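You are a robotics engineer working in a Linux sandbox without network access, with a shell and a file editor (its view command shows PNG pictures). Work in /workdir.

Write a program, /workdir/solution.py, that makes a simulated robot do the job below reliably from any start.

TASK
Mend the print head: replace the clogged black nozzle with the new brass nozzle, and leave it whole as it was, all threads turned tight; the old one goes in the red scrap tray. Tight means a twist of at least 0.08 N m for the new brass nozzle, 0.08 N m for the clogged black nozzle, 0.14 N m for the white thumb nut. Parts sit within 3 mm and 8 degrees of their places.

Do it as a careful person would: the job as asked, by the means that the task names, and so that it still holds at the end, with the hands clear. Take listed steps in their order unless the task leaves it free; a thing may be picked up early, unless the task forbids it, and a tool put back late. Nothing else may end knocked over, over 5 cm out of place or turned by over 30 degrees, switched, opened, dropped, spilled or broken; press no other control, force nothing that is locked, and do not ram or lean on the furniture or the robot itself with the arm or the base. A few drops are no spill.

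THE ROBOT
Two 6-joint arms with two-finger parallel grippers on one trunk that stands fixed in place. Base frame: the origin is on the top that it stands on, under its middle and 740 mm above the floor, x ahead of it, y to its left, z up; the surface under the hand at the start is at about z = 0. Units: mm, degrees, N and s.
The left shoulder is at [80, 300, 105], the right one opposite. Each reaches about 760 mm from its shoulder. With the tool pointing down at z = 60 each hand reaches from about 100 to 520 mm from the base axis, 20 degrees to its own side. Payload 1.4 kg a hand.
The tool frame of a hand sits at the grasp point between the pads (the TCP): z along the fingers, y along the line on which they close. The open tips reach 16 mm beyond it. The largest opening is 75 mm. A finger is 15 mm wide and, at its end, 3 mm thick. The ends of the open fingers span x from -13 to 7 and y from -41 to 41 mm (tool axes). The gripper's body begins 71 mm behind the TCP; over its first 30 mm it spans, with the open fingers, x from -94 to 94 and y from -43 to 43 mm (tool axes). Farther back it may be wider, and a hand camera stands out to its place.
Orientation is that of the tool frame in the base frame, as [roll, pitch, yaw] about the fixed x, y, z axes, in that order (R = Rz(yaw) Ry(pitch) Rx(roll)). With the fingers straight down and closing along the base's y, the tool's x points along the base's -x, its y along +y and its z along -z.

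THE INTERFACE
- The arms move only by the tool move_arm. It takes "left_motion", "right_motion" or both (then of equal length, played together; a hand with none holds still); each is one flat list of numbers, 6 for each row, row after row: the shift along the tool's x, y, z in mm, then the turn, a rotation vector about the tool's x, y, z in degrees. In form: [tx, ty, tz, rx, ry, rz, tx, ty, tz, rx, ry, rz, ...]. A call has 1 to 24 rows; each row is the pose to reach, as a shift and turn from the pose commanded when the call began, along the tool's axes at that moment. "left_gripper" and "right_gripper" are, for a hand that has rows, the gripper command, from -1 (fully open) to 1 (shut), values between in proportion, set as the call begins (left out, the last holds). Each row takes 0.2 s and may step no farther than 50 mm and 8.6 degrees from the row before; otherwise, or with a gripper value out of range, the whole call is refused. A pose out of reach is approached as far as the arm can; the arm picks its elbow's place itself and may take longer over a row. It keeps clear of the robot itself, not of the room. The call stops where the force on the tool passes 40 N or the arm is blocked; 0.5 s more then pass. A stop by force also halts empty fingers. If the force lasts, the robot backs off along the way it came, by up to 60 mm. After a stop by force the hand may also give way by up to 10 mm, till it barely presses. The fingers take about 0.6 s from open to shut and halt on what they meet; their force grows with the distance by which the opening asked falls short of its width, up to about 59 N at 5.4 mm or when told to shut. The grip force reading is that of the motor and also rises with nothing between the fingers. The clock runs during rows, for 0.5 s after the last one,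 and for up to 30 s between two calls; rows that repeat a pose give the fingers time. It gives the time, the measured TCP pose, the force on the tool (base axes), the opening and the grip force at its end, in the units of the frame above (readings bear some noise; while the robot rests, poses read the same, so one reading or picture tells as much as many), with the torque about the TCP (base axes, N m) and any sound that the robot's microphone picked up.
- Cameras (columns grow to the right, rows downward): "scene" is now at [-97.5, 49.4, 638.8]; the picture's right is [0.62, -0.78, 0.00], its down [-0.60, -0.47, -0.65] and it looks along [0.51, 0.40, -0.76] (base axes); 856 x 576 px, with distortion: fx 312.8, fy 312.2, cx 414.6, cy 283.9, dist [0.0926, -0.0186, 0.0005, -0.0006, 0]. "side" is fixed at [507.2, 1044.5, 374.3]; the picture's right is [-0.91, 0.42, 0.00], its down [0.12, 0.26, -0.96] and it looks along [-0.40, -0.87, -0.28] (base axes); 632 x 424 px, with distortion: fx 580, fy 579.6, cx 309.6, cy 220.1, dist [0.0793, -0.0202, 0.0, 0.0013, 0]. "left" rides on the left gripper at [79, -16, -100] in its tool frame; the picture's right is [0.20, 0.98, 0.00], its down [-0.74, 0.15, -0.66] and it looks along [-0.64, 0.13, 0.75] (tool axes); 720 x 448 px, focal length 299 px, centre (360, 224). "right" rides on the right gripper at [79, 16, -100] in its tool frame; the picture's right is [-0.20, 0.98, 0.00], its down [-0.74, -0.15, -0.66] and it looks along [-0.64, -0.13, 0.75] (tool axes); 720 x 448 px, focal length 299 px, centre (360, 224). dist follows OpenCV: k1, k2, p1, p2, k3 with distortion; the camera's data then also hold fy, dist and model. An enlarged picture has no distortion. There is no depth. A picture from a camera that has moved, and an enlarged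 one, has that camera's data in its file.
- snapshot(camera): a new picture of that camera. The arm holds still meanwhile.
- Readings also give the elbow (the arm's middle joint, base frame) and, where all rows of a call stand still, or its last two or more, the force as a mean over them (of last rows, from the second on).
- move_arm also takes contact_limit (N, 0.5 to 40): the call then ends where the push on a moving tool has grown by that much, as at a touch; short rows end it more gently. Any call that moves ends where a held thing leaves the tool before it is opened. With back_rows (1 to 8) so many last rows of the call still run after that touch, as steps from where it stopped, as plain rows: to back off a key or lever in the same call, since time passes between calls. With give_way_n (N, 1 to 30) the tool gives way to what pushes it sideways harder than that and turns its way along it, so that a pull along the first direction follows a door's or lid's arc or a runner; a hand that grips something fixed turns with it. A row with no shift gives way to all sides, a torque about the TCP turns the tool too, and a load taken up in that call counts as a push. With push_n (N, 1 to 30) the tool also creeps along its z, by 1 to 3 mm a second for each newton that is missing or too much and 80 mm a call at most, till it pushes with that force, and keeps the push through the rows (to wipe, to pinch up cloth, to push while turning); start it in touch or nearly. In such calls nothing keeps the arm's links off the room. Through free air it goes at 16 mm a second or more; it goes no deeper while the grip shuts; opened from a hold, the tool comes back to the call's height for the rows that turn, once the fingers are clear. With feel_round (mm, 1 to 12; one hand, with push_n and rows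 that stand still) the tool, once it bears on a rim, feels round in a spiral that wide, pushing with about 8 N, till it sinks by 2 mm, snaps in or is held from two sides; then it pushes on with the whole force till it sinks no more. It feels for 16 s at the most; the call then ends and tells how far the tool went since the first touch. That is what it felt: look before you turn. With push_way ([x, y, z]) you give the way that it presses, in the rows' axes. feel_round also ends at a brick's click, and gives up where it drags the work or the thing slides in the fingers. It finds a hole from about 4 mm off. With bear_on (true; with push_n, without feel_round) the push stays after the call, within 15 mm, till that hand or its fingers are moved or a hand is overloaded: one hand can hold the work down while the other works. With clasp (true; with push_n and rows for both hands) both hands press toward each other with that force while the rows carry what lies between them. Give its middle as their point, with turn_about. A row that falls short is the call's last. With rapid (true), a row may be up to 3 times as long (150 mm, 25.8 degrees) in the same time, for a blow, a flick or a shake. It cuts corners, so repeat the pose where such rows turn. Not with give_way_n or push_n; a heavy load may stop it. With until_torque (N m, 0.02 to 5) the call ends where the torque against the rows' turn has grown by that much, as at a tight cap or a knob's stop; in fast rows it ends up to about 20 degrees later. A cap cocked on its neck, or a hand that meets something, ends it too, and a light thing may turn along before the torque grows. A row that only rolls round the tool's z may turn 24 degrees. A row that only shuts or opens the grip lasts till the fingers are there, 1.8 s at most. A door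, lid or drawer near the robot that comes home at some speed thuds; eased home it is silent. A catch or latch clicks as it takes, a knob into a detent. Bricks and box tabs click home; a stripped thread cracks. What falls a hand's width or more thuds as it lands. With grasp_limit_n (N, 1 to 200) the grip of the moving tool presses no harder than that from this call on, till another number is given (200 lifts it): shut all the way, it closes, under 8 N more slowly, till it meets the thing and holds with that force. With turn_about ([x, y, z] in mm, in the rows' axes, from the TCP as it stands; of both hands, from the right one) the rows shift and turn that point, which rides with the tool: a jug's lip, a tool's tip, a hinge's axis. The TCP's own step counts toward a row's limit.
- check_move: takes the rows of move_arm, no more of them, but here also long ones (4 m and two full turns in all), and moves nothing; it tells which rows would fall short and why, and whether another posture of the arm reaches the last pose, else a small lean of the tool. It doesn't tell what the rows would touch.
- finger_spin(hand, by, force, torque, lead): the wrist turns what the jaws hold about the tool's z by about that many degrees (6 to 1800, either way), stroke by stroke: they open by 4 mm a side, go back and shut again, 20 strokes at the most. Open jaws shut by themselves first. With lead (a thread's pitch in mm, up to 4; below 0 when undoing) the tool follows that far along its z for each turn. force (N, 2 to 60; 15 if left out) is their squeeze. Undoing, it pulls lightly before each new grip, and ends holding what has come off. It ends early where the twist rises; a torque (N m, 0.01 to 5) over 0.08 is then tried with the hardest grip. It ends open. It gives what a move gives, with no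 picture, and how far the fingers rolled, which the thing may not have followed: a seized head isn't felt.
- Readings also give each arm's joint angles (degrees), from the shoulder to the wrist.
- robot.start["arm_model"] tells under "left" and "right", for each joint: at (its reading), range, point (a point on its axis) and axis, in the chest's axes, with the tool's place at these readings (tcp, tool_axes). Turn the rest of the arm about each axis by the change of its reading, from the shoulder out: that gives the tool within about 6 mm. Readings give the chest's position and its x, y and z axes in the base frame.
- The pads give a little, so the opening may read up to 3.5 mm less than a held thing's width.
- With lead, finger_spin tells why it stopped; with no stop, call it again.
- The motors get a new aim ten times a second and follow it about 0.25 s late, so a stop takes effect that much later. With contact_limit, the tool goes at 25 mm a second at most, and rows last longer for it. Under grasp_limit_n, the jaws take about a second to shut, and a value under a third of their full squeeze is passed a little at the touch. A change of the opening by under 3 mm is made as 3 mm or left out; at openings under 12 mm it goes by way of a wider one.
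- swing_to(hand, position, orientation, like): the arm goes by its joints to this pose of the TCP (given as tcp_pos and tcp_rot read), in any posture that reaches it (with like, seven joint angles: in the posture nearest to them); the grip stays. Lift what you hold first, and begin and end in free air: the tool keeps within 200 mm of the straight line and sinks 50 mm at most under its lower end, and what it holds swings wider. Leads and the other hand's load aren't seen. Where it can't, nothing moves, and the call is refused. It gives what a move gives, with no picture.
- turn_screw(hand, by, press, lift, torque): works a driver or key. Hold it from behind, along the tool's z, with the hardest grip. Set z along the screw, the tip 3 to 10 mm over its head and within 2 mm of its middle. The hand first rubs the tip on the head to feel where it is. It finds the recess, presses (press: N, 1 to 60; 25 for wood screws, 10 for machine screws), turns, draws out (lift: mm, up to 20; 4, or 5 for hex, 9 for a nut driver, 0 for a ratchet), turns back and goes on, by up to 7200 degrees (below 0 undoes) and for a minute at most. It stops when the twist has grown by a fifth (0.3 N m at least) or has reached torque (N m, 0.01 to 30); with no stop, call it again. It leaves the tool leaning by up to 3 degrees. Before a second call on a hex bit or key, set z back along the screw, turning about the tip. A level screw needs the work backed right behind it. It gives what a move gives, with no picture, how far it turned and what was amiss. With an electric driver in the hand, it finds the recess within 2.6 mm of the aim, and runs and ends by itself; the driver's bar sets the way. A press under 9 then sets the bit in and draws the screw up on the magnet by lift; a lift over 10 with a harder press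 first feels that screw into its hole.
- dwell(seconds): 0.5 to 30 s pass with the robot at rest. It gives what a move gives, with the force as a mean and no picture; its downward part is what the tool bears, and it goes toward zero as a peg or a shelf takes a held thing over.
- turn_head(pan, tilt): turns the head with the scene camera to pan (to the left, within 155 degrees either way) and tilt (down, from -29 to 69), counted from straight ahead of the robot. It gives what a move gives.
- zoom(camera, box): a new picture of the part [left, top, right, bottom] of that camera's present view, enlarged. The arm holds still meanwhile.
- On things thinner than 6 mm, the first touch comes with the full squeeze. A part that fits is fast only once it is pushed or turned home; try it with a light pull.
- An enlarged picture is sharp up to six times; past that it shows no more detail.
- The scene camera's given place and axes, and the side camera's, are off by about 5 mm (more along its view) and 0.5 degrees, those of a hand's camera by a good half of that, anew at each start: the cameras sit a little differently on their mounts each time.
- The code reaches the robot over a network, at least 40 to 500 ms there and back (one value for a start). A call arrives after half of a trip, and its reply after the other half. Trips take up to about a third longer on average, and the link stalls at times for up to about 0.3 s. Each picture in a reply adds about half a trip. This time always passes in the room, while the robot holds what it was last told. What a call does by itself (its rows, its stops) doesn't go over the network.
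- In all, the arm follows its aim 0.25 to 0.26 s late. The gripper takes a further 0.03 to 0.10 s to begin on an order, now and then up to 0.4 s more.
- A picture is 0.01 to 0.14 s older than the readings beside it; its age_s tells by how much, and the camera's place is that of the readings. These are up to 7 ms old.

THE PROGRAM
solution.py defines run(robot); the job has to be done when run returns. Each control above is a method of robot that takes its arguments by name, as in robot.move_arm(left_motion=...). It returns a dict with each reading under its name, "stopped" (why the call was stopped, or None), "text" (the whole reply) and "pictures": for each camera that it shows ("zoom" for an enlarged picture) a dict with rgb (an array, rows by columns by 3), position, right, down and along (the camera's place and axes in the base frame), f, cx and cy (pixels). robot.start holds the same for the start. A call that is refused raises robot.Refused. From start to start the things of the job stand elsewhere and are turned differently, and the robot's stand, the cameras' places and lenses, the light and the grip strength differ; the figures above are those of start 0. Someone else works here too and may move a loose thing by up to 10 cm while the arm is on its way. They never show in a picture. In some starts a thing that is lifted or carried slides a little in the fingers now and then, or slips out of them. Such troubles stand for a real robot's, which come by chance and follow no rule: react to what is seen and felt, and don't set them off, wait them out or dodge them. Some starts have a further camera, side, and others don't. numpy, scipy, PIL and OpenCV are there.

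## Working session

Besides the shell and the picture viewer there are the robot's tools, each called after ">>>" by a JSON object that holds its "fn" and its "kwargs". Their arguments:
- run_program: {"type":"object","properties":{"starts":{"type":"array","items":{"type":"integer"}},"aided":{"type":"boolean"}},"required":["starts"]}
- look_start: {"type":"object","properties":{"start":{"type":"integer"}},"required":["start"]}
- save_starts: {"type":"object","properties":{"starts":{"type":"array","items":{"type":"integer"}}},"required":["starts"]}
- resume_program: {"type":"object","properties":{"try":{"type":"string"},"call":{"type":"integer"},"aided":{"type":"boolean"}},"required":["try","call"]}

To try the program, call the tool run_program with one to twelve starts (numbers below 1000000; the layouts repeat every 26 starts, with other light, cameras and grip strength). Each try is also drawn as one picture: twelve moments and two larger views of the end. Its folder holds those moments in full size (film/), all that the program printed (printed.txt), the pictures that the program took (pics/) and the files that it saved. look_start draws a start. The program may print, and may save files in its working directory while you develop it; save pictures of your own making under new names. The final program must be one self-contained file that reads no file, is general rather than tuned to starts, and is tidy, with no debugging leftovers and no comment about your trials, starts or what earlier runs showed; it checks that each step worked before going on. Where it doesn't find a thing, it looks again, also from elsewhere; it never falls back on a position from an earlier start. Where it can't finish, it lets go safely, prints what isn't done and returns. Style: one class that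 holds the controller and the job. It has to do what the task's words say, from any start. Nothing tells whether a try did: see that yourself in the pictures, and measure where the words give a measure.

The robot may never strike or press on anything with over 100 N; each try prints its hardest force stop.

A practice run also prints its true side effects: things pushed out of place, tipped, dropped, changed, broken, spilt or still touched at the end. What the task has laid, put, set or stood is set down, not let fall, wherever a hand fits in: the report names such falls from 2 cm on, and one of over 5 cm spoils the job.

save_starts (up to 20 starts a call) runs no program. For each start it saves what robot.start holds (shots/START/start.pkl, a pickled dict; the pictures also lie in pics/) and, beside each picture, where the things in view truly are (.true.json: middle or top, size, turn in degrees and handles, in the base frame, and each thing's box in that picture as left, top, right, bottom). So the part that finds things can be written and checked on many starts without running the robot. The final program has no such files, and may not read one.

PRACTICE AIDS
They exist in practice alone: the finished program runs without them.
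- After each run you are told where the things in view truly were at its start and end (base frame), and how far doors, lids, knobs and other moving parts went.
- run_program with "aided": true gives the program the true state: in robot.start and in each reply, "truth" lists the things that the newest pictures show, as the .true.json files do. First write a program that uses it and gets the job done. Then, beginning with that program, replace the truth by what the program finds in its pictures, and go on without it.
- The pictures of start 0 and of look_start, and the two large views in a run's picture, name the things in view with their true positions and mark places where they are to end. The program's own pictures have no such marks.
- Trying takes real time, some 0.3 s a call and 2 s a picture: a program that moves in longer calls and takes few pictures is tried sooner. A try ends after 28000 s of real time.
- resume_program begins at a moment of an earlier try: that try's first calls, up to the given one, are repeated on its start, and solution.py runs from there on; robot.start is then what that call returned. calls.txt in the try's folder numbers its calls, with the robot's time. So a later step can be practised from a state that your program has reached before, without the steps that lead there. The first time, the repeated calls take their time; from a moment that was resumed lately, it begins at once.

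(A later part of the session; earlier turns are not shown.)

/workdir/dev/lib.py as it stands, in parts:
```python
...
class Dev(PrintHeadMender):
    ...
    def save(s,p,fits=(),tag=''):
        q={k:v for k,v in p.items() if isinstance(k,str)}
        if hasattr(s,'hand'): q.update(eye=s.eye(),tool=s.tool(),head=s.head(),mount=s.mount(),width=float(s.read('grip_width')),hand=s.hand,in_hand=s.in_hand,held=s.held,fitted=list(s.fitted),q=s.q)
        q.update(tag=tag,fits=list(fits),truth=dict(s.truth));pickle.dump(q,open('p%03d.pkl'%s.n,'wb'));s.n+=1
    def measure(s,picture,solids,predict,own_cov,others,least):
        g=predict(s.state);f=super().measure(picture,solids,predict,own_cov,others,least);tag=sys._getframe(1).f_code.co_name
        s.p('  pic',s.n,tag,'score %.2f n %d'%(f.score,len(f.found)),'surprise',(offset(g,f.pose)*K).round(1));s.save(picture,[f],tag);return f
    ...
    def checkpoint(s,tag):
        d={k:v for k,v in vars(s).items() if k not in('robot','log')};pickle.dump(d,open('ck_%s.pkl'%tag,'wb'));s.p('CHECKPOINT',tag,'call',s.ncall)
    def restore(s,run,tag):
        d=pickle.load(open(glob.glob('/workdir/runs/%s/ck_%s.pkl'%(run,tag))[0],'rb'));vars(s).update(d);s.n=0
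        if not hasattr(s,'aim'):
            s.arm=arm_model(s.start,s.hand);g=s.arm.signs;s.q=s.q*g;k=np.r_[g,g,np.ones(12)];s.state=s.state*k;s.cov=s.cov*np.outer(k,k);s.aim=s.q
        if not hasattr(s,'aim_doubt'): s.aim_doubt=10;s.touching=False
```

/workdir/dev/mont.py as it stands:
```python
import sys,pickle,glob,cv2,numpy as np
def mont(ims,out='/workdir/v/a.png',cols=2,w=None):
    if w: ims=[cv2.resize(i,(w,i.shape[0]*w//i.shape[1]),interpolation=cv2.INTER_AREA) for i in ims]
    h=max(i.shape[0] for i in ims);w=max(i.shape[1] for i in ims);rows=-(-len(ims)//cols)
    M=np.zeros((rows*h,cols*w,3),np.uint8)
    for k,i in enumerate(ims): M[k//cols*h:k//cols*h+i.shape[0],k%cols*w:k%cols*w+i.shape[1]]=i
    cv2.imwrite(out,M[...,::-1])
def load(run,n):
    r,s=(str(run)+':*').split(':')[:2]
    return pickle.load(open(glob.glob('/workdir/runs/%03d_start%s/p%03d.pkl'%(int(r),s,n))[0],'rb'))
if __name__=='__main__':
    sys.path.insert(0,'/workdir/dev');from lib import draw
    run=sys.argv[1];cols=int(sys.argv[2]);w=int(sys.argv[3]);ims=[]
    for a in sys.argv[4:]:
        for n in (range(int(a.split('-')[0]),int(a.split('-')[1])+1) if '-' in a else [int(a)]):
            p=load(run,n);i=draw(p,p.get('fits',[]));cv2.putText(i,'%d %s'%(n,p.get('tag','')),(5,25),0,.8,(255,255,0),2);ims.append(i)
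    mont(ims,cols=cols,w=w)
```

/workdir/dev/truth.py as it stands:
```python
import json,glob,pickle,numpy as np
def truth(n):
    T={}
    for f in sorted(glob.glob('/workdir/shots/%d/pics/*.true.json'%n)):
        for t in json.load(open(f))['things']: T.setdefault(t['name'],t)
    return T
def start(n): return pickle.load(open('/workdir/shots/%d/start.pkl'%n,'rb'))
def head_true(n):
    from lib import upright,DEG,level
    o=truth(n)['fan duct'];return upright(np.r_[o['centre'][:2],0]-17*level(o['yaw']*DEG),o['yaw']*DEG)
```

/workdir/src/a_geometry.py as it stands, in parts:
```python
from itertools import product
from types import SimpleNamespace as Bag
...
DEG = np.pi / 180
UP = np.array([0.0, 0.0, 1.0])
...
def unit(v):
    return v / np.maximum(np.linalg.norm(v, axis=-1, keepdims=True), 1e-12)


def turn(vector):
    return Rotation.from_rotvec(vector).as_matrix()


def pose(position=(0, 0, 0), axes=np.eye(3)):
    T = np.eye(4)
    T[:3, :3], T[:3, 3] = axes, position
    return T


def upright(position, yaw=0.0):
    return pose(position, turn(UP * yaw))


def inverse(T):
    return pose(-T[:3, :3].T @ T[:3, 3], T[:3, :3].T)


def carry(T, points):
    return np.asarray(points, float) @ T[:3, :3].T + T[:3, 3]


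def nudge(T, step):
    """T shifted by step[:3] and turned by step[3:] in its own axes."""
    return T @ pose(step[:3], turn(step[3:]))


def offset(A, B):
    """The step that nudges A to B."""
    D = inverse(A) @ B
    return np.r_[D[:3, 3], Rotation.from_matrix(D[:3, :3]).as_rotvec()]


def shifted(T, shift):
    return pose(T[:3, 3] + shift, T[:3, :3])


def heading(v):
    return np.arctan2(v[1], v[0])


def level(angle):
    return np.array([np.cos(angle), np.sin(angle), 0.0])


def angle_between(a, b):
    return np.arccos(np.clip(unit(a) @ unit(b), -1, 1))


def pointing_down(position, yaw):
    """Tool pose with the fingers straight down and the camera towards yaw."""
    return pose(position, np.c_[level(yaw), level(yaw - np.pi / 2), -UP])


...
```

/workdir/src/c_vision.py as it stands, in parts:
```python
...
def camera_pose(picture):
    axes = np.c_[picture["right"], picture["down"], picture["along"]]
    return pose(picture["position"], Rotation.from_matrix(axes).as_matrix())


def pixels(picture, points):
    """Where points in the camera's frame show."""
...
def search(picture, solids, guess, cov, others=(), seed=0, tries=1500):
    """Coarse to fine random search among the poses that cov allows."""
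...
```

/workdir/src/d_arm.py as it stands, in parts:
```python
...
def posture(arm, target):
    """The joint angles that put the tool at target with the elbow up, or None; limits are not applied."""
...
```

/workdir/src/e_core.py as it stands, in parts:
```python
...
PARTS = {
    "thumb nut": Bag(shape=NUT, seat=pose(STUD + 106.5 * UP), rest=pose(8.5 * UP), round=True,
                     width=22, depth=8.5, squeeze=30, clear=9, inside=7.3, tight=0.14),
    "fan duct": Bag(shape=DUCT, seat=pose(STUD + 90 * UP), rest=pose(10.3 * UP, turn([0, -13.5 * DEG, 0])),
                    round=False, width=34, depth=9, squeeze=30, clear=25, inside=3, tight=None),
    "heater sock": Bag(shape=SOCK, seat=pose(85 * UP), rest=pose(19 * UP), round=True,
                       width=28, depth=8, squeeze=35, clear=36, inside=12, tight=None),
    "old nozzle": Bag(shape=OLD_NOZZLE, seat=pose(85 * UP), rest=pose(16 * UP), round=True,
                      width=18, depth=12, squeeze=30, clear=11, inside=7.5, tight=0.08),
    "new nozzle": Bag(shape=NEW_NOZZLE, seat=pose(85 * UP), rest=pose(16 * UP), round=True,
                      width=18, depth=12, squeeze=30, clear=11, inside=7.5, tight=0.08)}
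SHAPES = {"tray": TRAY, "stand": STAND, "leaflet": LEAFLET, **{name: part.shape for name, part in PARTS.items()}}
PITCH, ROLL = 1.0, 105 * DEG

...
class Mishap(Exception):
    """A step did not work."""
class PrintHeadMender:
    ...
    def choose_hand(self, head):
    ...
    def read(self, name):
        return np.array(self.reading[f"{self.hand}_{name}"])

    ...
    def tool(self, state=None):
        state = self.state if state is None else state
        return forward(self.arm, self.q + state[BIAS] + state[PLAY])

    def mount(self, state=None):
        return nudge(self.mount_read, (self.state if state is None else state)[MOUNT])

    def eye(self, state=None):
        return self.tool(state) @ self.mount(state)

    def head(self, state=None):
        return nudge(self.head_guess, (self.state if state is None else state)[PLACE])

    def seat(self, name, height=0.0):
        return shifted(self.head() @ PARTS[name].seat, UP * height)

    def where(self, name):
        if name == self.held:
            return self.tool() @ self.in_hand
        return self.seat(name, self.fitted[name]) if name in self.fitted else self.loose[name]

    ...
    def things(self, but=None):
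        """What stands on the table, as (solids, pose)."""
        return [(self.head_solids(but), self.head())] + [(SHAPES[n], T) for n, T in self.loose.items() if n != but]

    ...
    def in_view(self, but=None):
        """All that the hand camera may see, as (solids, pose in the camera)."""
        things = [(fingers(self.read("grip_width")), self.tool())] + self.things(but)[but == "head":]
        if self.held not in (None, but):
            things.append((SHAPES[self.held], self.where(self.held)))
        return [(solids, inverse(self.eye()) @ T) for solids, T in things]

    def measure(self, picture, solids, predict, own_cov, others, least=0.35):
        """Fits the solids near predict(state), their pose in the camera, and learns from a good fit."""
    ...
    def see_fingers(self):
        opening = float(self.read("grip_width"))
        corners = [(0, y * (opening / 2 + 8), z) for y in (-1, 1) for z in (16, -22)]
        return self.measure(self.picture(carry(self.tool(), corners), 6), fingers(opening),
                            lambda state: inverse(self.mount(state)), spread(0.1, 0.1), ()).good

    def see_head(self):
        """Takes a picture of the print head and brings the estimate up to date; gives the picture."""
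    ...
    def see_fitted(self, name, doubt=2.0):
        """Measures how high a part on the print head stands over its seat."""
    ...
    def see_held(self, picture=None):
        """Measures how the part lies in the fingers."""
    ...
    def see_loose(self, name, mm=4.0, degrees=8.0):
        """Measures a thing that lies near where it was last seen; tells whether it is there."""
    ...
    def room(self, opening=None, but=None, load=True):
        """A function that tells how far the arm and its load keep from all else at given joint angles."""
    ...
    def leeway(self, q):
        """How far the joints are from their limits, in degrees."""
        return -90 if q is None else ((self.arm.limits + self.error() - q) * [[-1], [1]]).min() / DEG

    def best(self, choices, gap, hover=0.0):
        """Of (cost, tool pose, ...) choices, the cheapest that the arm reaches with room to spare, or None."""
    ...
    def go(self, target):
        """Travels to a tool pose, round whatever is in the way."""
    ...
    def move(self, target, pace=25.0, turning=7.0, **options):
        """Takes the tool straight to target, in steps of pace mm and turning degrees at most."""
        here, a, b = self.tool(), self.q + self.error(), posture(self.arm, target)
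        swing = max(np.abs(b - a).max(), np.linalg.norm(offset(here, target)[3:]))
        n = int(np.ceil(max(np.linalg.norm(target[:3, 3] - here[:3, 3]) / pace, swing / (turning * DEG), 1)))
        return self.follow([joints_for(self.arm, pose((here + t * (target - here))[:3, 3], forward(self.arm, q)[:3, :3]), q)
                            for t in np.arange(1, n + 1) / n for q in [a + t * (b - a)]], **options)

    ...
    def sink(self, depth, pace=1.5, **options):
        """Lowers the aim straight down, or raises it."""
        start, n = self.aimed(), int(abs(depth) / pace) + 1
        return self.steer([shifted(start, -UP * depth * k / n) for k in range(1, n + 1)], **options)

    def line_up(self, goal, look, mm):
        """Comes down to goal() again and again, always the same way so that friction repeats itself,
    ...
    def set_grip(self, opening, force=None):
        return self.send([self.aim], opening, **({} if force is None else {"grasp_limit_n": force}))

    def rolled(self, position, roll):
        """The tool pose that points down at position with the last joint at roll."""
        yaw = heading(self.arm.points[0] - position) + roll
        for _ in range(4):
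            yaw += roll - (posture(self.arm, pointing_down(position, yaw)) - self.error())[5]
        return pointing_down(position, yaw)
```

```bash
cd /workdir; cat > src/g_job.py <<'E'

    # ------------------------------------------------------------ taking and setting down

    def grips(self, name):
        """Ways to take a part as it now lies: (cost, tool pose in the part's frame, width)."""
        part, up = PARTS[name], self.where(name)[2, :3]
        if up[2] > 0.9:
            return [(0, pointing_down(UP * part.depth, yaw * DEG), part.width)
                    for yaw in range(0, 360, 10 if part.round else 180)]
        down, grips = -unit(up * [1, 1, 0]), []
        for camera, tilt in product((UP, -UP, np.cross(UP, down), np.cross(down, UP)), np.arange(-30, 46, 5) * DEG):
            lowest = max(x * np.sin(tilt) + z * np.cos(tilt) for x, z in ((6.4, 13), (-5.8, 14.3)))
            axes = np.c_[camera, np.cross(down, camera), down] @ turn([0, -tilt, 0])
            grip = pose(-axes @ [0.5, 0, (lowest - 6.3) / np.cos(tilt)], axes)
            grips.append((2 * abs(tilt), grip, part.width) if camera[2] else (4 + 2 * abs(tilt), shifted(grip, UP / 2), 33))
        return grips

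    def choose_grip(self, name, grips):
        """The best of the grips that there is room for, as (tool pose in the part's frame, width, opening), or None."""
        for width, slack in product(sorted({grip[2] for grip in grips}), (14, 8)):
            choice = self.best([(cost, self.where(name) @ grip, grip) for cost, grip, w in grips if w == width],
                               self.room(width + slack, but=name), HOVER)
            if choice:
                return choice[2], width, width + slack
        return None

    def reach_round(self, name, grip, opening, look):
        """Brings the open fingers round a part."""
        self.set_grip(opening)
        self.go(shifted(self.where(name) @ grip, UP * HOVER))
        look()
        self.line_up(lambda: shifted(self.where(name) @ grip, UP * HOVER), look, 1.2)
        for _ in range(3):
            self.sink((self.tool() - self.where(name) @ grip)[2, 3], 2.5, contact_limit=12)
            look()
            miss = (self.tool() - self.where(name) @ grip)[:3, 3]
            if abs(miss[2]) < 1.2:
                break
        if np.abs(miss).max() > 3:
            raise Mishap(f"the fingers do not get round the {name}")

    def shut_on(self, name, width, force):
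        self.set_grip(0, force)
        self.touching = True
        if not -3 < self.read("grip_width") - width < 1.2:
            raise Mishap(f"the fingers did not shut on the {name}")

    def note_held(self, name):
        """From now on the part goes with the hand; the fingers have drawn it to their middle."""
        T = inverse(self.tool()) @ self.where(name)
        k = np.abs(T[1, :3]).argmax() if not PARTS[name].round or abs(T[1, 2]) > 0.7 else None
        if k is None:
            T[:3, :3] = turn(np.cross(T[:3, 2], unit(T[:3, 2] * [1, 0, 1]))) @ T[:3, :3]
        else:
            T[:3, :3] = turn(np.cross(T[:3, k], [0, np.sign(T[1, k]), 0])) @ T[:3, :3]
        T[1, 3] = 0
        self.fitted.pop(name, None)
        self.loose.pop(name, None)
        self.held, self.in_hand, self.gripped = name, T, T

    def release(self, slack=12):
        self.held = None
        self.set_grip(self.read("grip_width") + slack)
        self.touching = False

    def pick_up(self, name, grip, width, opening):
        def look():
            if not self.see_loose(name):
                raise Mishap(f"the {name} is no longer where it was")
        self.reach_round(name, grip, opening, look)
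        self.shut_on(name, width, PARTS[name].squeeze)
        self.note_held(name)
        self.sink(-HOVER, 5)
        self.touching = False

    def spots(self, need):
        """Free places on the table round the print head, the nearest first."""
        grid = np.array([(x, y, 0.0) for x in range(-300, 301, 20) for y in range(-120, 161, 20)])
        points = carry(self.head(), grid)
        reach = np.linalg.norm((points - self.arm.points[0])[:, :2], axis=1)
        free = (reach > 120 + need / 2) & (reach < 430)
        for solids, T in self.things() + [(MAST, np.eye(4))]:
            local = carry(inverse(T), points + 5 * UP)
            for s in solids:
                free &= (local @ s.fence[:, :3].T + s.fence[:, 3]).max(1) > need
        cost = np.linalg.norm(grid - STUD / 2, axis=1) / 100 + np.abs(reach - 270) / 100
        return sorted(zip(cost[free], points[free] * [1, 1, 0]), key=lambda spot: spot[0])

    def set_down(self, places):
        """Sets the held part down in the best of the places, given as (cost, its pose)."""
        name = self.held
        choice = self.best([(cost, shifted(T, UP) @ inverse(self.in_hand)) for cost, T in places],
                           self.room(self.read("grip_width") + 12), HOVER)
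        if choice is None:
            raise Mishap(f"there is no room to set the {name} down")
        self.go(shifted(choice[1], UP * 15))
        self.touching = True
        for _ in range(3):
            self.sink((self.tool() - choice[1])[2, 3] + 5, contact_limit=6)
            if (self.tool() - choice[1])[2, 3] < 3:
                break
        self.loose[name] = shifted(self.where(name), UP * (choice[1] - self.tool())[2, 3] - UP)
        self.release()
        self.sink(-HOVER, 4)

    def park(self):
        name, part = self.held, PARTS[self.held]
        middle = np.array([0 if part.round else -25, 0, 0])
        self.set_down([(cost, upright(spot, yaw * DEG) @ shifted(part.rest, -middle))
                       for cost, spot in self.spots(50 if part.round else 70)[:12] for yaw in range(0, 360, 20)])
        self.see_loose(name)

    # ------------------------------------------------------------ threads

    def roll_range(self, name):
        """The widest range through which the open hand can roll round a part on the print head."""
        gap, at = self.room(PARTS[name].width + 13, but=name), self.where(name)[:3, 3] + UP * PARTS[name].depth
        rolls = np.linspace(-ROLL, ROLL, 22)
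        free = [self.leeway(q) > 0.5 and gap(q) > -1 for roll in rolls for q in [posture(self.arm, self.rolled(at, roll))]]
        runs = [[roll for roll, _ in run] for ok, run in groupby(zip(rolls, free), lambda pair: pair[1]) if ok]
        run = max(runs, key=len, default=[])
        if len(run) < 4:
            raise Mishap(f"there is no room to turn the {name}")
        return run[0], run[-1]

    def stroke(self, name, first, last, force):
        """Grips a part on its thread at one roll of the hand and turns it to the other."""
        def at(roll, rise=0.0):
            return self.rolled(self.where(name)[:3, 3] + UP * (PARTS[name].depth + rise), roll)
        self.set_grip(PARTS[name].width + 13)
        self.touching = False
        self.move(at(first), turning=16, rapid=True)
        self.see_fitted(name, 1.0)
        self.move(at(first))
        self.shut_on(name, PARTS[name].width, force)
        self.move(at(last, PITCH * (last - first) / (2 * np.pi)), turning=12, rapid=True)

    def start_turning(self, name, roll):
        grip = inverse(self.where(name)) @ self.rolled(self.where(name)[:3, 3] + UP * PARTS[name].depth, roll)
        self.reach_round(name, grip, PARTS[name].width + 13, lambda: self.see_fitted(name))

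    def unscrew(self, name):
        low, high = self.roll_range(name)
        self.start_turning(name, low)
        for _ in range(int(14 * 2 * np.pi / (high - low))):
            self.stroke(name, low, high, 45)
            if self.fitted[name] > 1.5:
                before = self.tool()[2, 3]
                self.sink(-3.5, 2)
                rise = self.tool()[2, 3] - before
                if rise > 2.0:
                    self.fitted[name] += rise + PITCH * (high - low) / (2 * np.pi)
                    return
                self.sink(3.5, 4)
        raise Mishap(f"the {name} does not come off its thread")

    def tighten(self, name):
        part, (low, high), twists = PARTS[name], self.roll_range(name), []
        self.start_turning(name, high)
        for _ in range(int(14 * 2 * np.pi / (high - low))):
            self.stroke(name, high, low, part.squeeze)
            twists.append(self.read("torque")[2])
            if self.fitted[name] < 1.2 and twists[-1] - np.median(twists[:3]) > 1.2 * part.tight:
                break
        else:
            raise Mishap(f"the {name} does not come tight")
        self.release(13)
        self.sink(-HOVER, 4)

    # ------------------------------------------------------------ the steps

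    def take_off(self, name):
        part = PARTS[name]
        if part.tight:
            self.unscrew(name)
        else:
            choice = self.choose_grip(name, self.grips(name))
            if choice is None:
                raise Mishap(f"there is no room to grip the {name}")
            self.reach_round(name, choice[0], choice[2], self.see_head)
            self.shut_on(name, part.width, part.squeeze)
        self.note_held(name)
        for _ in range(3):
            short = part.clear + 8 - (self.where(name) - self.seat(name))[2, 3]
            if short < 4:
                break
            self.sink(-short, 2.5)
        self.touching = False
        self.see_held()

    def fitting(self, name, in_hand):
        """The turn about its seat at which a part so held is best put on the print head, or None."""
        part = PARTS[name]
        height = 4 if part.tight else 1
        choice = self.best([(0, self.seat(name, height) @ upright((0, 0, 0), yaw) @ inverse(in_hand), yaw)
                            for yaw in np.arange(0, 360, 10 if part.round else 360) * DEG],
                           self.room(part.width + 8, but=name, load=False), part.clear + 8 - height)
        return choice and choice[2:]

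    def fetch(self, name):
        """Takes up a loose part so that it can be fitted; one that lies awkwardly is first laid out better."""
        for _ in range(3):
            choice = self.choose_grip(name, self.fitting_grips(name))
            if choice:
                return self.pick_up(name, *choice)
            self.lay_out(name)
        raise Mishap(f"the {name} cannot be taken so that it can be fitted")

    def fitting_grips(self, name):
        grips = self.grips(name)
        if self.where(name)[2, 2] <= 0.9:
            grips = [(abs(grip[2, 2] + 0.65), grip, width) for _, grip, width in grips if grip[2, 2] < -0.55 and grip[2, 0] > 0]
        elif PARTS[name].round:
            return grips
        return [grip for grip in grips if self.fitting(name, inverse(grip[1]))]

    def lay_out(self, name):
        choice = self.choose_grip(name, self.grips(name))
        if choice is None:
            raise Mishap(f"there is no room to grip the {name}")
        up = self.where(name)[2, :3] * [1, 1, 0]
        stance = pose(9 * UP, np.array([UP, np.cross(unit(up), UP), unit(up)]))
        self.pick_up(name, *choice)
        places = []
        for cost, spot in self.spots(50)[:12]:
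            for yaw in np.radians(np.arange(-50, 51, 25)):
                self.loose[name], self.held = upright(spot, heading(self.arm.points[0] - spot) + yaw) @ stance, None
                tilted = [grip for grip in self.grips(name) if -0.66 < grip[1][2, 2] < -0.62 and grip[1][2, 0] > 0]
                if self.choose_grip(name, tilted):
                    places.append((cost + abs(yaw), self.loose[name]))
        self.held = name
        self.loose.pop(name, None)
        self.set_down(places)
        self.see_loose(name, 8)

    def put_on(self, name):
        part, choice = PARTS[name], self.fitting(name, self.in_hand)
        if choice is None:
            raise Mishap(f"there is no room to fit the {name}")

        def over(height):
            return self.seat(name, height) @ upright((0, 0, 0), choice[0]) @ inverse(self.in_hand)

        def look():
            self.see_held(self.see_head())
            return (self.where(name) - self.seat(name))[2, 3]

        self.go(over(part.clear + 12))
        look()
        for _ in range(5):
            self.line_up(lambda: over(part.clear + 3), look, 0.6)
            self.touching = True
            self.sink(part.clear + 6, contact_limit=8)
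            height = look()
            if height < part.inside:
                break
            self.sink(height - part.clear - 5, 3)
            self.touching = False
        else:
            raise Mishap(f"the {name} does not go on")
        if not part.tight:
            self.sink(height + 6, 1.0, contact_limit=30)
            height = look()
        self.fitted[name] = height
        self.release(10)
        self.sink(-HOVER, 4)
        self.see_fitted(name)
        if part.tight:
            self.tighten(name)

    def mend(self):
        for name in ("thumb nut", "fan duct", "heater sock"):
            self.take_off(name)
            self.park()
        self.take_off("old nozzle")
        self.set_down([(0, self.loose["tray"] @ upright(4 * UP, yaw * DEG) @ PARTS["old nozzle"].rest) for yaw in range(0, 360, 15)])
        for name in ("new nozzle", "heater sock", "fan duct", "thumb nut"):
            self.fetch(name)
            self.put_on(name)
E
python3 - <<'E'
s=open('/workdir/src/a_geometry.py').read()
s=s.replace("import product","import groupby, product");open('/workdir/src/a_geometry.py','w').write(s)
s=open('/workdir/src/e_core.py').read()
s=s.replace("PITCH, ROLL = 1.0, 105 * DEG","PITCH, ROLL, HOVER = 1.0, 105 * DEG, 25.0");open('/workdir/src/e_core.py','w').write(s)
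s=open('/workdir/dev/lib.py').read()
i=s.index("        if not hasattr(s,'aim'):")
s=s[:i]+'''        if isinstance(s.fitted,list):
            N={'nut':'thumb nut','duct':'fan duct','sock':'heater sock'};s.fitted={N.get(k,k):0.0 for k in s.fitted}
            h,st,cv,q,aim,rd=s.head_guess,s.state,s.cov,s.q,s.aim,s.reading;s.choose_hand(h);s.state,s.cov,s.q,s.aim=st,cv,q,aim
    def note_fit(s,picture,f):
        tag=sys._getframe(1).f_code.co_name
        s.p('  pic',s.n,tag,'score %.2f n %d'%(f.score,len(f.found)),*(('moved',(offset(s.gripped,s.mount()@f.pose)*K).round(1),'rel',(offset(s.seat(s.held),s.eye()@f.pose)*K)[:5].round(1)) if tag=='see_held' else ('at',carry(inverse(s.head()),(s.eye()@f.pose)[:3,3]).round(1))));s.save(picture,[f],tag)
    def true_pose(s,name):
        t=s.truth[TN[name]];c=np.array(t['centre']);y=t['yaw']*DEG
        if name in('tray','stand','leaflet'): return upright(c*[1,1,0],y)
        if name=='fan duct': return upright(c*[1,1,0]+25*level(y),y)@PARTS[name].rest
        R=turn(UP*(y+NY))@turn([0,t['tilt']*DEG,0])
        if t['tilt']<10: return upright(c*[1,1,0],0)@PARTS[name].rest
        return pose(c-.5*R[:,2],R)
    def cheat(s,n):
        import truth as TR
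        s.truth={**TR.truth(n%26),**s.truth}
        for k in ('tray','stand','leaflet','new nozzle'):
            if TN[k] in s.truth: s.loose[k]=s.true_pose(k)
NY=0
TN={'tray':'red scrap tray','stand':'nozzle stand','leaflet':'print head leaflet','new nozzle':'new brass nozzle','old nozzle':'clogged black nozzle','thumb nut':'white thumb nut','fan duct':'fan duct','heater sock':'heater sock'}
def _wrap(name):
    f=getattr(PrintHeadMender,name)
    def g(s,*a,**k):
        s.p('>>',name,*[x if isinstance(x,str) else round(float(x),2) for x in a if isinstance(x,(str,float,int))])
        if name in CK: s.checkpoint('%s_%d'%(name,s.ncall))
        return f(s,*a,**k)
    setattr(Dev,name,g)
CK=('take_off','fetch','put_on','tighten','park')
for _n in CK+('unscrew','set_down','pick_up','lay_out','stroke'):
    if hasattr(PrintHeadMender,_n): _wrap(_n)
'''
s=s.replace("fitted=list(s.fitted)","fitted=dict(s.fitted)").replace("def measure(s,picture,solids,predict,own_cov,others,least):","def measure(s,picture,solids,predict,own_cov,others,least=.35):")
open('/workdir/dev/lib.py','w').write(s)
E
cat > /tmp/l.py <<'E'
import sys;sys.path.insert(0,'/workdir/dev')
from lib import *
from truth import *
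from mont import mont
ims=[]
for n in (0,1,7,12,18,20,9,13):
    t=truth(n)['new brass nozzle'];c=np.array(t['centre']);best=None
    for k,p in start(n)['pictures'].items():
        X=carry(inverse(camera_pose(p)),c);u=pixels(p,X)
        if X[2]>0 and (u>20).all() and (u<np.array(p['rgb'].shape[1::-1])-20).all() and (best is None or p['f']/X[2]>best[0]): best=(p['f']/X[2],p,u)
    _,p,u=best;v=pixels(p,carry(inverse(camera_pose(p)),c+25*level(t['yaw']*DEG)))
    im=cv2.resize(p['rgb'][int(u[1])-20:int(u[1])+20,int(u[0])-20:int(u[0])+20],None,fx=7,fy=7,interpolation=cv2.INTER_CUBIC)
    cv2.line(im,(140,140),tuple(int(x) for x in 140+7*(v-u)),(0,255,0));ims.append(im)
mont(ims,cols=4)
E
python3 /tmp/l.py
```

```text
(no output)
```

View /workdir/v/a.png

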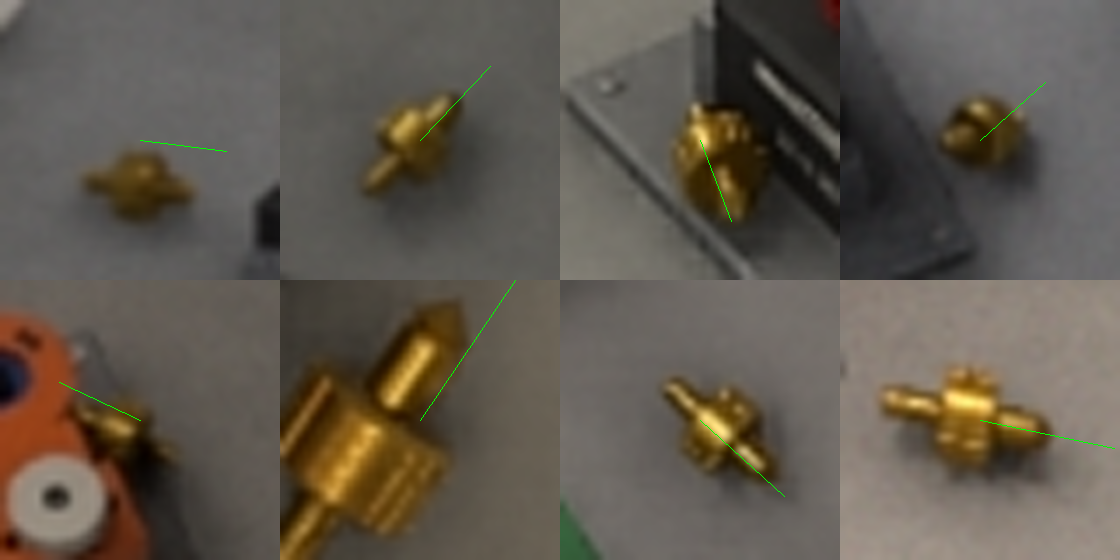

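```bash
cd /workdir; cat > src/f_find.py <<'E'

    # ------------------------------------------------------------ finding things

    def look_at(self, point, height, side=None):
        """Takes the hand to where its camera has the point in view, from the given side if it can."""
        side = heading(self.tool()[:3, 0]) if side is None else side
        choices = []
        for yaw, lean in product(np.arange(0, 360, 15) * DEG, np.array([0, 12, 24]) * DEG):
            T = pointing_down(point, yaw) @ pose(axes=turn([0, -lean, 0]))
            back = unit(T[:3, :3] @ self.mount()[:3, 3]) + 0.2 * UP
            choices.append((3 * angle_between(level(yaw), level(side)) + 4 * lean,
                            shifted(T, back * (height - point[2]) / back[2])))
        gap = self.room()
        choice = self.best(choices, lambda q: gap(q) - 15)
        if choice is None:
            raise Mishap("there is no room to look")
        self.go(choice[1])

    def calibrate(self):
        """Learns the errors of the arm and its camera by looking at the fingers and the print head."""
        self.set_grip(75)
        self.see_fingers()
        for side in np.array([0, 70, -70]) * DEG:
            middle = carry(self.head(), (15, 0, 70))
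            self.look_at(middle, 155, heading(self.arm.points[0] - middle) + side)
            self.see_head()
E
cat > solution.py <<'E'
import sys;sys.path.insert(0,'/workdir/dev')
from lib import *
import truth as TR,os,re,traceback
def run(robot):
    n=int(re.search(r'start(\d+)',os.getcwd()).group(1))
    s=Dev(robot)
    try:
        s.choose_hand(nudge(TR.head_true(n%26),np.r_[4,-3,0,0,0,.02]));s.cheat(n)
        s.calibrate();s.mend()
    except Exception: s.p(traceback.format_exc());print(traceback.format_exc())
E
cat > /tmp/l.py <<'E'
import sys;sys.path.insert(0,'/workdir/dev')
from lib import *
import truth as TR,os
os.chdir('/tmp')
for n in range(26):
    s=Dev(Bag(start=TR.start(n)));s.choose_hand(TR.head_true(n));s.cheat(n);t=time.time()
    rr=[(np.array(s.roll_range(k))/DEG).round() for k in ('thumb nut',)]
    d=s.fitted.pop('thumb nut');g=s.choose_grip('fan duct',s.grips('fan duct'));s.fitted={'old nozzle':0};rr.append((np.array(s.roll_range('old nozzle'))/DEG).round());s.fitted={}
    fg=s.fitting_grips('new nozzle');c=s.choose_grip('new nozzle',fg);c2=s.choose_grip('new nozzle',s.grips('new nozzle'))
    f=lambda c:c and ('tilt %d w%d o%d'%(angle_between((s.where('new nozzle')@c[0])[:3,2],-UP)/DEG,c[1],c[2]))
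    print(n,*rr,'duct',g and g[0][0,0],'fit grips',[int(round(np.arcsin(-g[1][2,2])/DEG)) for g in fg],'direct',f(c),'any',f(c2),'spots',len(s.spots(50)),len(s.spots(70)),'%.1fs'%(time.time()-t))
E
python3 /tmp/l.py
```

```text
0 [-105.  105.] [-105.  105.] duct -1.0 fit grips [35, 40, 45] direct None any tilt 0 w18 o32 spots 130 49 0.4s
1 [-105.  105.] [-105.  105.] duct 1.0 fit grips [35, 40, 45] direct None any tilt 0 w18 o32 spots 125 47 0.4s
2 [-105.  105.] [-105.  105.] duct -1.0 fit grips [35, 40, 45] direct None any tilt 4 w18 o32 spots 98 39 0.4s
3 [-105.  105.] [-105.  105.] duct -1.0 fit grips [35, 40, 45] direct tilt 34 w18 o32 any tilt 0 w18 o32 spots 132 62 0.5s
4 [-105.  105.] [-105.  105.] duct -1.0 fit grips [35, 40, 45] direct None any tilt 0 w18 o32 spots 78 23 0.4s
5 [-105.  105.] [-105.  105.] duct -1.0 fit grips [35, 40, 45] direct None any tilt 0 w18 o32 spots 118 59 0.4s
6 [-105.  105.] [-105.  105.] duct -1.0 fit grips [35, 40, 45] direct tilt 39 w18 o32 any tilt 0 w18 o32 spots 81 20 0.4s
7 [-5. 95.] [-105.  105.] duct None fit grips [35, 40, 45] direct None any None spots 110 49 0.5s
8 [-105.  105.] [-105.  105.] duct -1.0 fit grips [35, 40, 45] direct None any tilt 9 w18 o32 spots 66 20 0.5s
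9 [-105.  105.] [-105.  105.] duct -1.0 fit grips [35, 40, 45] direct None any tilt 0 w33 o47 spots 73 38 0.5s
10 [-105.  105.] [-105.  105.] duct -1.0 fit grips [35, 40, 45] direct tilt 39 w18 o32 any tilt 0 w18 o32 spots 181 123 0.4s
11 [-105.  105.] [-105.  105.] duct -1.0 fit grips [35, 40, 45] direct None any tilt 0 w18 o32 spots 66 23 0.4s
12 [-105.  105.] [-105.  105.] duct 1.0 fit grips [35, 40, 45] direct None any tilt 8 w18 o32 spots 79 28 0.3s
13 [-105.  105.] [-105.  105.] duct -1.0 fit grips [35, 40, 45] direct None any tilt 0 w33 o47 spots 123 68 0.5s
14 [-105.  105.] [-105.  105.] duct 1.0 fit grips [35, 40, 45] direct tilt 39 w18 o32 any tilt 0 w18 o32 spots 89 42 0.4s
15 [-105.  105.] [-105.  105.] duct 1.0 fit grips [35, 40, 45] direct None any tilt 0 w18 o32 spots 128 63 0.4s
16 [-105.  105.] [-105.  105.] duct 1.0 fit grips [35, 40, 45] direct tilt 34 w18 o32 any tilt 0 w18 o32 spots 113 50 0.4s
17 [-105.  105.] [-105.  105.] duct -1.0 fit grips [35, 40, 45] direct None any tilt 0 w18 o32 spots 86 26 0.4s
18 [-105.  105.] [-105.  105.] duct -1.0 fit grips [35, 40, 45] direct None any None spots 125 58 0.5s
19 [-105.  105.] [-105.  105.] duct -1.0 fit grips [35, 40, 45] direct None any tilt 0 w18 o32 spots 54 22 0.4s
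20 [-105.  105.] [-105.  105.] duct -1.0 fit grips [35, 40, 45] direct None any tilt 0 w18 o26 spots 111 57 0.4s
21 [-105.  105.] [-105.  105.] duct -1.0 fit grips [35, 40, 45] direct tilt 34 w18 o32 any tilt 0 w18 o32 spots 100 67 0.4s
22 [-105.  105.] [-105.  105.] duct -1.0 fit grips [35, 40, 45] direct tilt 39 w18 o32 any tilt 9 w18 o32 spots 93 24 0.4s
23 [-105.  105.] [-105.  105.] duct -1.0 fit grips [35, 40, 45] direct None any tilt 0 w18 o32 spots 101 43 0.4s
24 [-105.  105.] [-105.  105.] duct -1.0 fit grips [35, 40, 45] direct None any tilt 24 w18 o32 spots 96 53 0.5s
25 [-105.  105.] [-105.  105.] duct -1.0 fit grips [35, 40, 45] direct None any tilt 0 w18 o32 spots 37 12 0.4s
```

>>> {"fn": "run_program", "kwargs": {"starts": [14], "aided": true}}

```text
start 14: the program ran to its end; ended at 622 s after 298 calls; force stops 0; side effects: hot sock is still touched; picture: runs/023_start14/film.png
truly, at the start (base frame, mm): fan duct middle [287.0, 317.0, 90.0], turned -135.0 degrees; new brass nozzle middle [344.0, 443.0, 9.0], turned 170.0 degrees; heater sock middle [299.0, 329.0, 80.0], turned -135.0 degrees; white thumb nut middle [269.0, 299.0, 105.0], turned -135.0 degrees; clogged black nozzle middle [299.0, 329.0, 86.0], turned -135.0 degrees; red scrap tray inside top [468.0, 479.0, 4.0], turned -165.0 degrees; print head leaflet middle [478.0, 166.0, 133.0], turned -130.0 degrees; brass brush middle [194.0, -363.0, 9.0], turned -123.0 degrees; red scrap tray middle [468.0, 479.0, 14.0], turned -165.0 degrees; nozzle stand middle [150.0, 230.0, 9.0], turned -132.0 degrees
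truly, at the end (base frame, mm): fan duct middle [259.0, 454.0, 5.0], turned -59.0 degrees; new brass nozzle middle [299.0, 329.0, 86.0], turned 135.0 degrees; heater sock middle [240.0, 187.0, 14.0], turned -122.0 degrees; white thumb nut middle [312.0, 202.0, 7.0], turned -51.0 degrees; clogged black nozzle middle [468.0, 476.0, 21.0], turned 162.0 degrees; red scrap tray inside top [468.0, 479.0, 4.0], turned -165.0 degrees; nozzle stand middle [150.0, 230.0, 9.0], turned -132.0 degrees; brass brush middle [194.0, -363.0, 9.0], turned -123.0 degrees; print head leaflet middle [478.0, 166.0, 133.0], turned -130.0 degrees; red scrap tray middle [468.0, 479.0, 14.0], turned -165.0 degrees
Traceback (most recent call last):
  File "solution.py", line 9, in run
    s.calibrate();s.mend()
                  ~~~~~~^^
  File "ALL", line 1093, in mend
    self.fetch(name)
    ~~~~~~~~~~^^^^^^
  File "/workdir/dev/lib.py", line 76, in g
    return f(s,*a,**k)
  File "ALL", line 1020, in fetch
    return self.pick_up(name, *choice)
           ~~~~~~~~~~~~^^^^^^^^^^^^^^^
  File "/workdir/dev/lib.py", line 76, in g
    return f(s,*a,**k)
  File "ALL", line 886, in pick_up
    self.shut_on(name, width, PARTS[name].squeeze)
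    ~~~~~~~~~~~~^^^^^^^^^^^^^^^^^^^^^^^^^^^^^^^^^^
  File "ALL", line 861, in shut_on
    raise Mishap(f"the fingers did not shut on the {name}")
lib.Mishap: the fingers did not shut on the heater sock
```

```bash
cd /workdir; dev/lg > /tmp/log; wc /tmp/log; sed -n 1,60p /tmp/log | cut -c1-190; echo ...; grep -n '>> take_off\|>> fetch\|>> put_on\|>> tighten\|>> park' /tmp/log
```

```text
  418  7530 34791 /tmp/log
/workdir/runs/023_start14
#1 1s/1 1r {'gripper': -1.0} -> p [-50.8 97.7 122.5] z [-0.1 0.6] j6 1 F [-0.1 -0.1 -0.6] Tz -0.01 w 75.0 0.0
 pic 0 see_fingers score 0.53 n 389 surprise [2.3 0.4 -2 0 -0.1 0.1]
#3 6s/5 15r -> p [77.4 -46.2 154.4] z [-8.2 8.3] j6 -1 F [2.6 -1.6 3.1] Tz 0.03 w 75.0 0.0
 pic 1 see_head score 0.67 n 662 surprise [-9.4 -3 0.8 -1.3 0.6 -0.1]
#5 11s/9 15r -> p [53.9 35.2 155.1] z [-0.1 -0.2] j6 73 F [-1.6 0.2 -1.9] Tz -0.07 w 75.0 0.1
 pic 2 see_head score 0.68 n 655 surprise [1.7 -0.6 0.2 -0.3 0.1 0.1]
#7 17s/15 24r -> p [26.4 -51.5 155.6] z [-0.3 0 ] j6 -44 F [5.1 -0.6 3 ] Tz 0.07 w 75.0 0.1
#8 20s/17 6r -> p [12.8 -54.3 155 ] z [-0.1 -0.2] j6 -64 F [4.3 -0.4 3.3] Tz 0.13 w 75.0 0.0
 pic 3 see_head score 0.65 n 615 surprise [0.2 -1 0.2 -0.3 0 0.1]
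>> take_off thumb nut
CHECKPOINT take_off_9 call 9
>> unscrew thumb nut
#10 22s/19 1r {'gripper': 0.07} -> p [12.6 -54.8 154.6] z [-0.1 0 ] j6 -64 F [4.1 -0.6 3.8] Tz 0.02 w 35.0 0.1
#11 25s/21 12r -> p [43 0.3 140.2] z [0.1 0.4] j6 -105 F [2.6 -0.3 3 ] Tz 0.05 w 35.0 0.0
 pic 4 see_head score 0.71 n 434 surprise [0.5 2.2 0.6 0.1 0 -0.3]
 pic 5 see_fitted score 0.80 n 1170 at [41.8 0.1 106.8]
#13 28s/24 7r -> p [42.1 -0.3 140.4] z [0.2 0 ] j6 -106 F [2.1 0.3 1.9] Tz -0.02 w 35.0 0.0
 pic 6 see_head score 0.71 n 433 surprise [0 -0.3 0 -0.1 0 -0.1]
 pic 7 see_fitted score 0.80 n 1174 at [41.8 0.1 106.9]
#15 33s/28 11r {'contact_limit': 12} -> p [42.4 -0.2 115.3] z [0.3 -0.1] j6 -106 F [2.5 0.7 2.5] Tz -0.03 w 35.0 0.0
 pic 8 see_head score 0.70 n 432 surprise [0.2 -0.3 -0.2 -0.1 0 0 ]
 pic 9 see_fitted score 0.75 n 1185 at [41.9 0.1 106.7]
>> stroke thumb nut -1.83 1.83 45.0
#17 35s/31 1r {'gripper': 0.07} -> p [42.2 0.4 115.3] z [0.3 0.1] j6 -106 F [2.1 0.2 3.7] Tz 0.0 w 35.0 0.1
#18 36s/32 1r {'rapid': True} -> p [42.2 0.4 114.9] z [-0.1 0 ] j6 -105 F [3.1 0.9 2.2] Tz -0.06 w 35.0 0.0
 pic 10 see_head score 0.70 n 438 surprise [0.4 0.3 0.1 0 0 -0.1]
 pic 11 see_fitted score 0.75 n 1175 at [41.9 0 106.7]
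#20 38s/34 1r -> p [41.9 0.6 115.2] z [-0.1 0 ] j6 -105 F [-3.8 1.2 -3.9] Tz -0.05 w 35.0 0.1
#21 40s/36 1r {'grasp_limit_n': 45, 'gripper': 1.0} -> p [42.1 0.5 115.2] z [0 -0.1] j6 -105 F [-2.6 3.9 -0.1] Tz -0.05 w 20.8 42.2
#22 44s/44 18r {'rapid': True} -> p [43.7 0.8 115.4] z [-0.2 0 ] j6 103 F [1.6 1.9 1.6] Tz -0.09 w 20.8 42.0
>> stroke thumb nut -1.83 1.83 45.0
#23 46s/46 1r {'gripper': 0.07} -> p [43.2 0.5 115.5] z [-0.1 0 ] j6 105 F [0.6 0 0.9] Tz 0.01 w 34.8 0.0
#24 49s/48 14r {'rapid': True} -> p [43.6 -0.9 116 ] z [0.3 0.2] j6 -102 F [2.6 -1.7 1.3] Tz 0.05 w 34.8 0.0
 pic 12 see_head score 0.70 n 423 surprise [-0.1 -1 -0.2 -0.1 0 0.1]
 pic 13 see_fitted score 0.74 n 1174 at [42 0 107]
#26 51s/51 1r -> p [41.8 -0.3 115.7] z [0.1 0 ] j6 -105 F [-1.3 -1.5 0 ] Tz 0.04 w 34.8 0.1
#27 53s/53 1r {'grasp_limit_n': 45, 'gripper': 1.0} -> p [40.7 -0.2 115.8] z [-0.2 0 ] j6 -106 F [-5 0 -0.2] Tz -0.02 w 20.8 43.4
#28 58s/61 18r {'rapid': True} -> p [43.5 1.2 116.1] z [0.2 0.2] j6 103 F [2.7 2.1 -0.7] Tz -0.07 w 20.8 43.6
>> stroke thumb nut -1.83 1.83 45.0
#29 59s/63 1r {'gripper': 0.07} -> p [43.5 1 116.4] z [0.1 0.1] j6 104 F [3.1 1.9 1.4] Tz -0.05 w 34.8 0.0
#30 62s/65 14r {'rapid': True} -> p [41.9 -1 115.9] z [-0.1 -0.1] j6 -103 F [3.7 -1.4 2 ] Tz 0.03 w 34.8 0.0
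 pic 14 see_head score 0.70 n 437 surprise [-0.6 -0.8 0.2 -0.2 0.1 0 ]
 pic 15 see_fitted score 0.72 n 1207 at [42 0.1 107.6]
#32 65s/67 1r -> p [42.7 0.5 115.3] z [0.1 -0.1] j6 -106 F [-2.4 0.4 -3.5] Tz -0.02 w 34.8 0.0
#33 66s/69 1r {'grasp_limit_n': 45, 'gripper': 1.0} -> p [41.8 0.2 116.1] z [0 -0.1] j6 -106 F [0 -1.7 -0.1] Tz 0.0 w 20.8 41.4
#34 71s/76 18r {'rapid': True} -> p [43.2 1.2 116.6] z [0 0.1] j6 103 F [1.8 0.5 0.5] Tz -0.07 w 20.9 42.1
>> stroke thumb nut -1.83 1.83 45.0
#35 72s/78 1r {'gripper': 0.07} -> p [43 1.3 116.7] z [0.1 -0.1] j6 104 F [3 2.3 0.6] Tz -0.03 w 34.9 0.1
#36 76s/80 14r {'rapid': True} -> p [42.4 0.7 116.3] z [0.2 0.2] j6 -105 F [2.7 -1.3 1.7] Tz 0.05 w 34.9 0.0
 pic 16 see_head score 0.70 n 421 surprise [-0.1 -0.3 0 -0.1 0 0 ]
 pic 17 see_fitted score 0.72 n 1232 at [42 0.1 108.2]
#38 78s/83 1r -> p [41.2 0 117 ] z [-0.2 0.2] j6 -106 F [3.8 -2.7 2.5] Tz -0.02 w 34.9 0.1
#39 79s/85 1r {'grasp_limit_n': 45, 'gripper': 1.0} -> p [41.2 -0.2 117.1] z [-0.1 0 ] j6 -106 F [-3 -1.2 0 ] Tz -0.05 w 20.8 43.7
#40 84s/92 18r {'rapid': True} -> p [43.5 1.4 117.5] z [0 0.1] j6 102 F [2.1 0.5 3.1] Tz -0.08 w 20.9 43.7
#41 85s/94 2r -> p [43.3 0.9 117.9] z [0.3 0 ] j6 104 F [-2.2 -0.3 -2.8] Tz -0.1 w 20.8 43.0
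#42 86s/95 1r -> p [42.7 0.7 117.4] z [0.3 0 ] j6 104 F [4.1 -0.8 2.7] Tz -0.05 w 20.8 43.9
>> stroke thumb nut -1.83 1.83 45.0
#43 87s/96 1r {'gripper': 0.07} -> p [43.1 0.5 116.9] z [0.3 -0.1] j6 104 F [2.1 0.2 0.4] Tz -0.05 w 34.8 0.2
#44 91s/99 14r {'rapid': True} -> p [41.5 -1.6 117.4] z [-0.4 -0.1] j6 -103 F [2.2 -2.8 2 ] Tz 0.02 w 34.8 0.2
...
11:>> take_off thumb nut
119:>> park
127:>> take_off fan duct
141:>> park
149:>> take_off heater sock
163:>> park
171:>> take_off old nozzle
290:>> fetch new nozzle
306:>> put_on new nozzle
325:>> tighten new nozzle
385:>> fetch heater sock
```

View /workdir/runs/023_start14/film.png

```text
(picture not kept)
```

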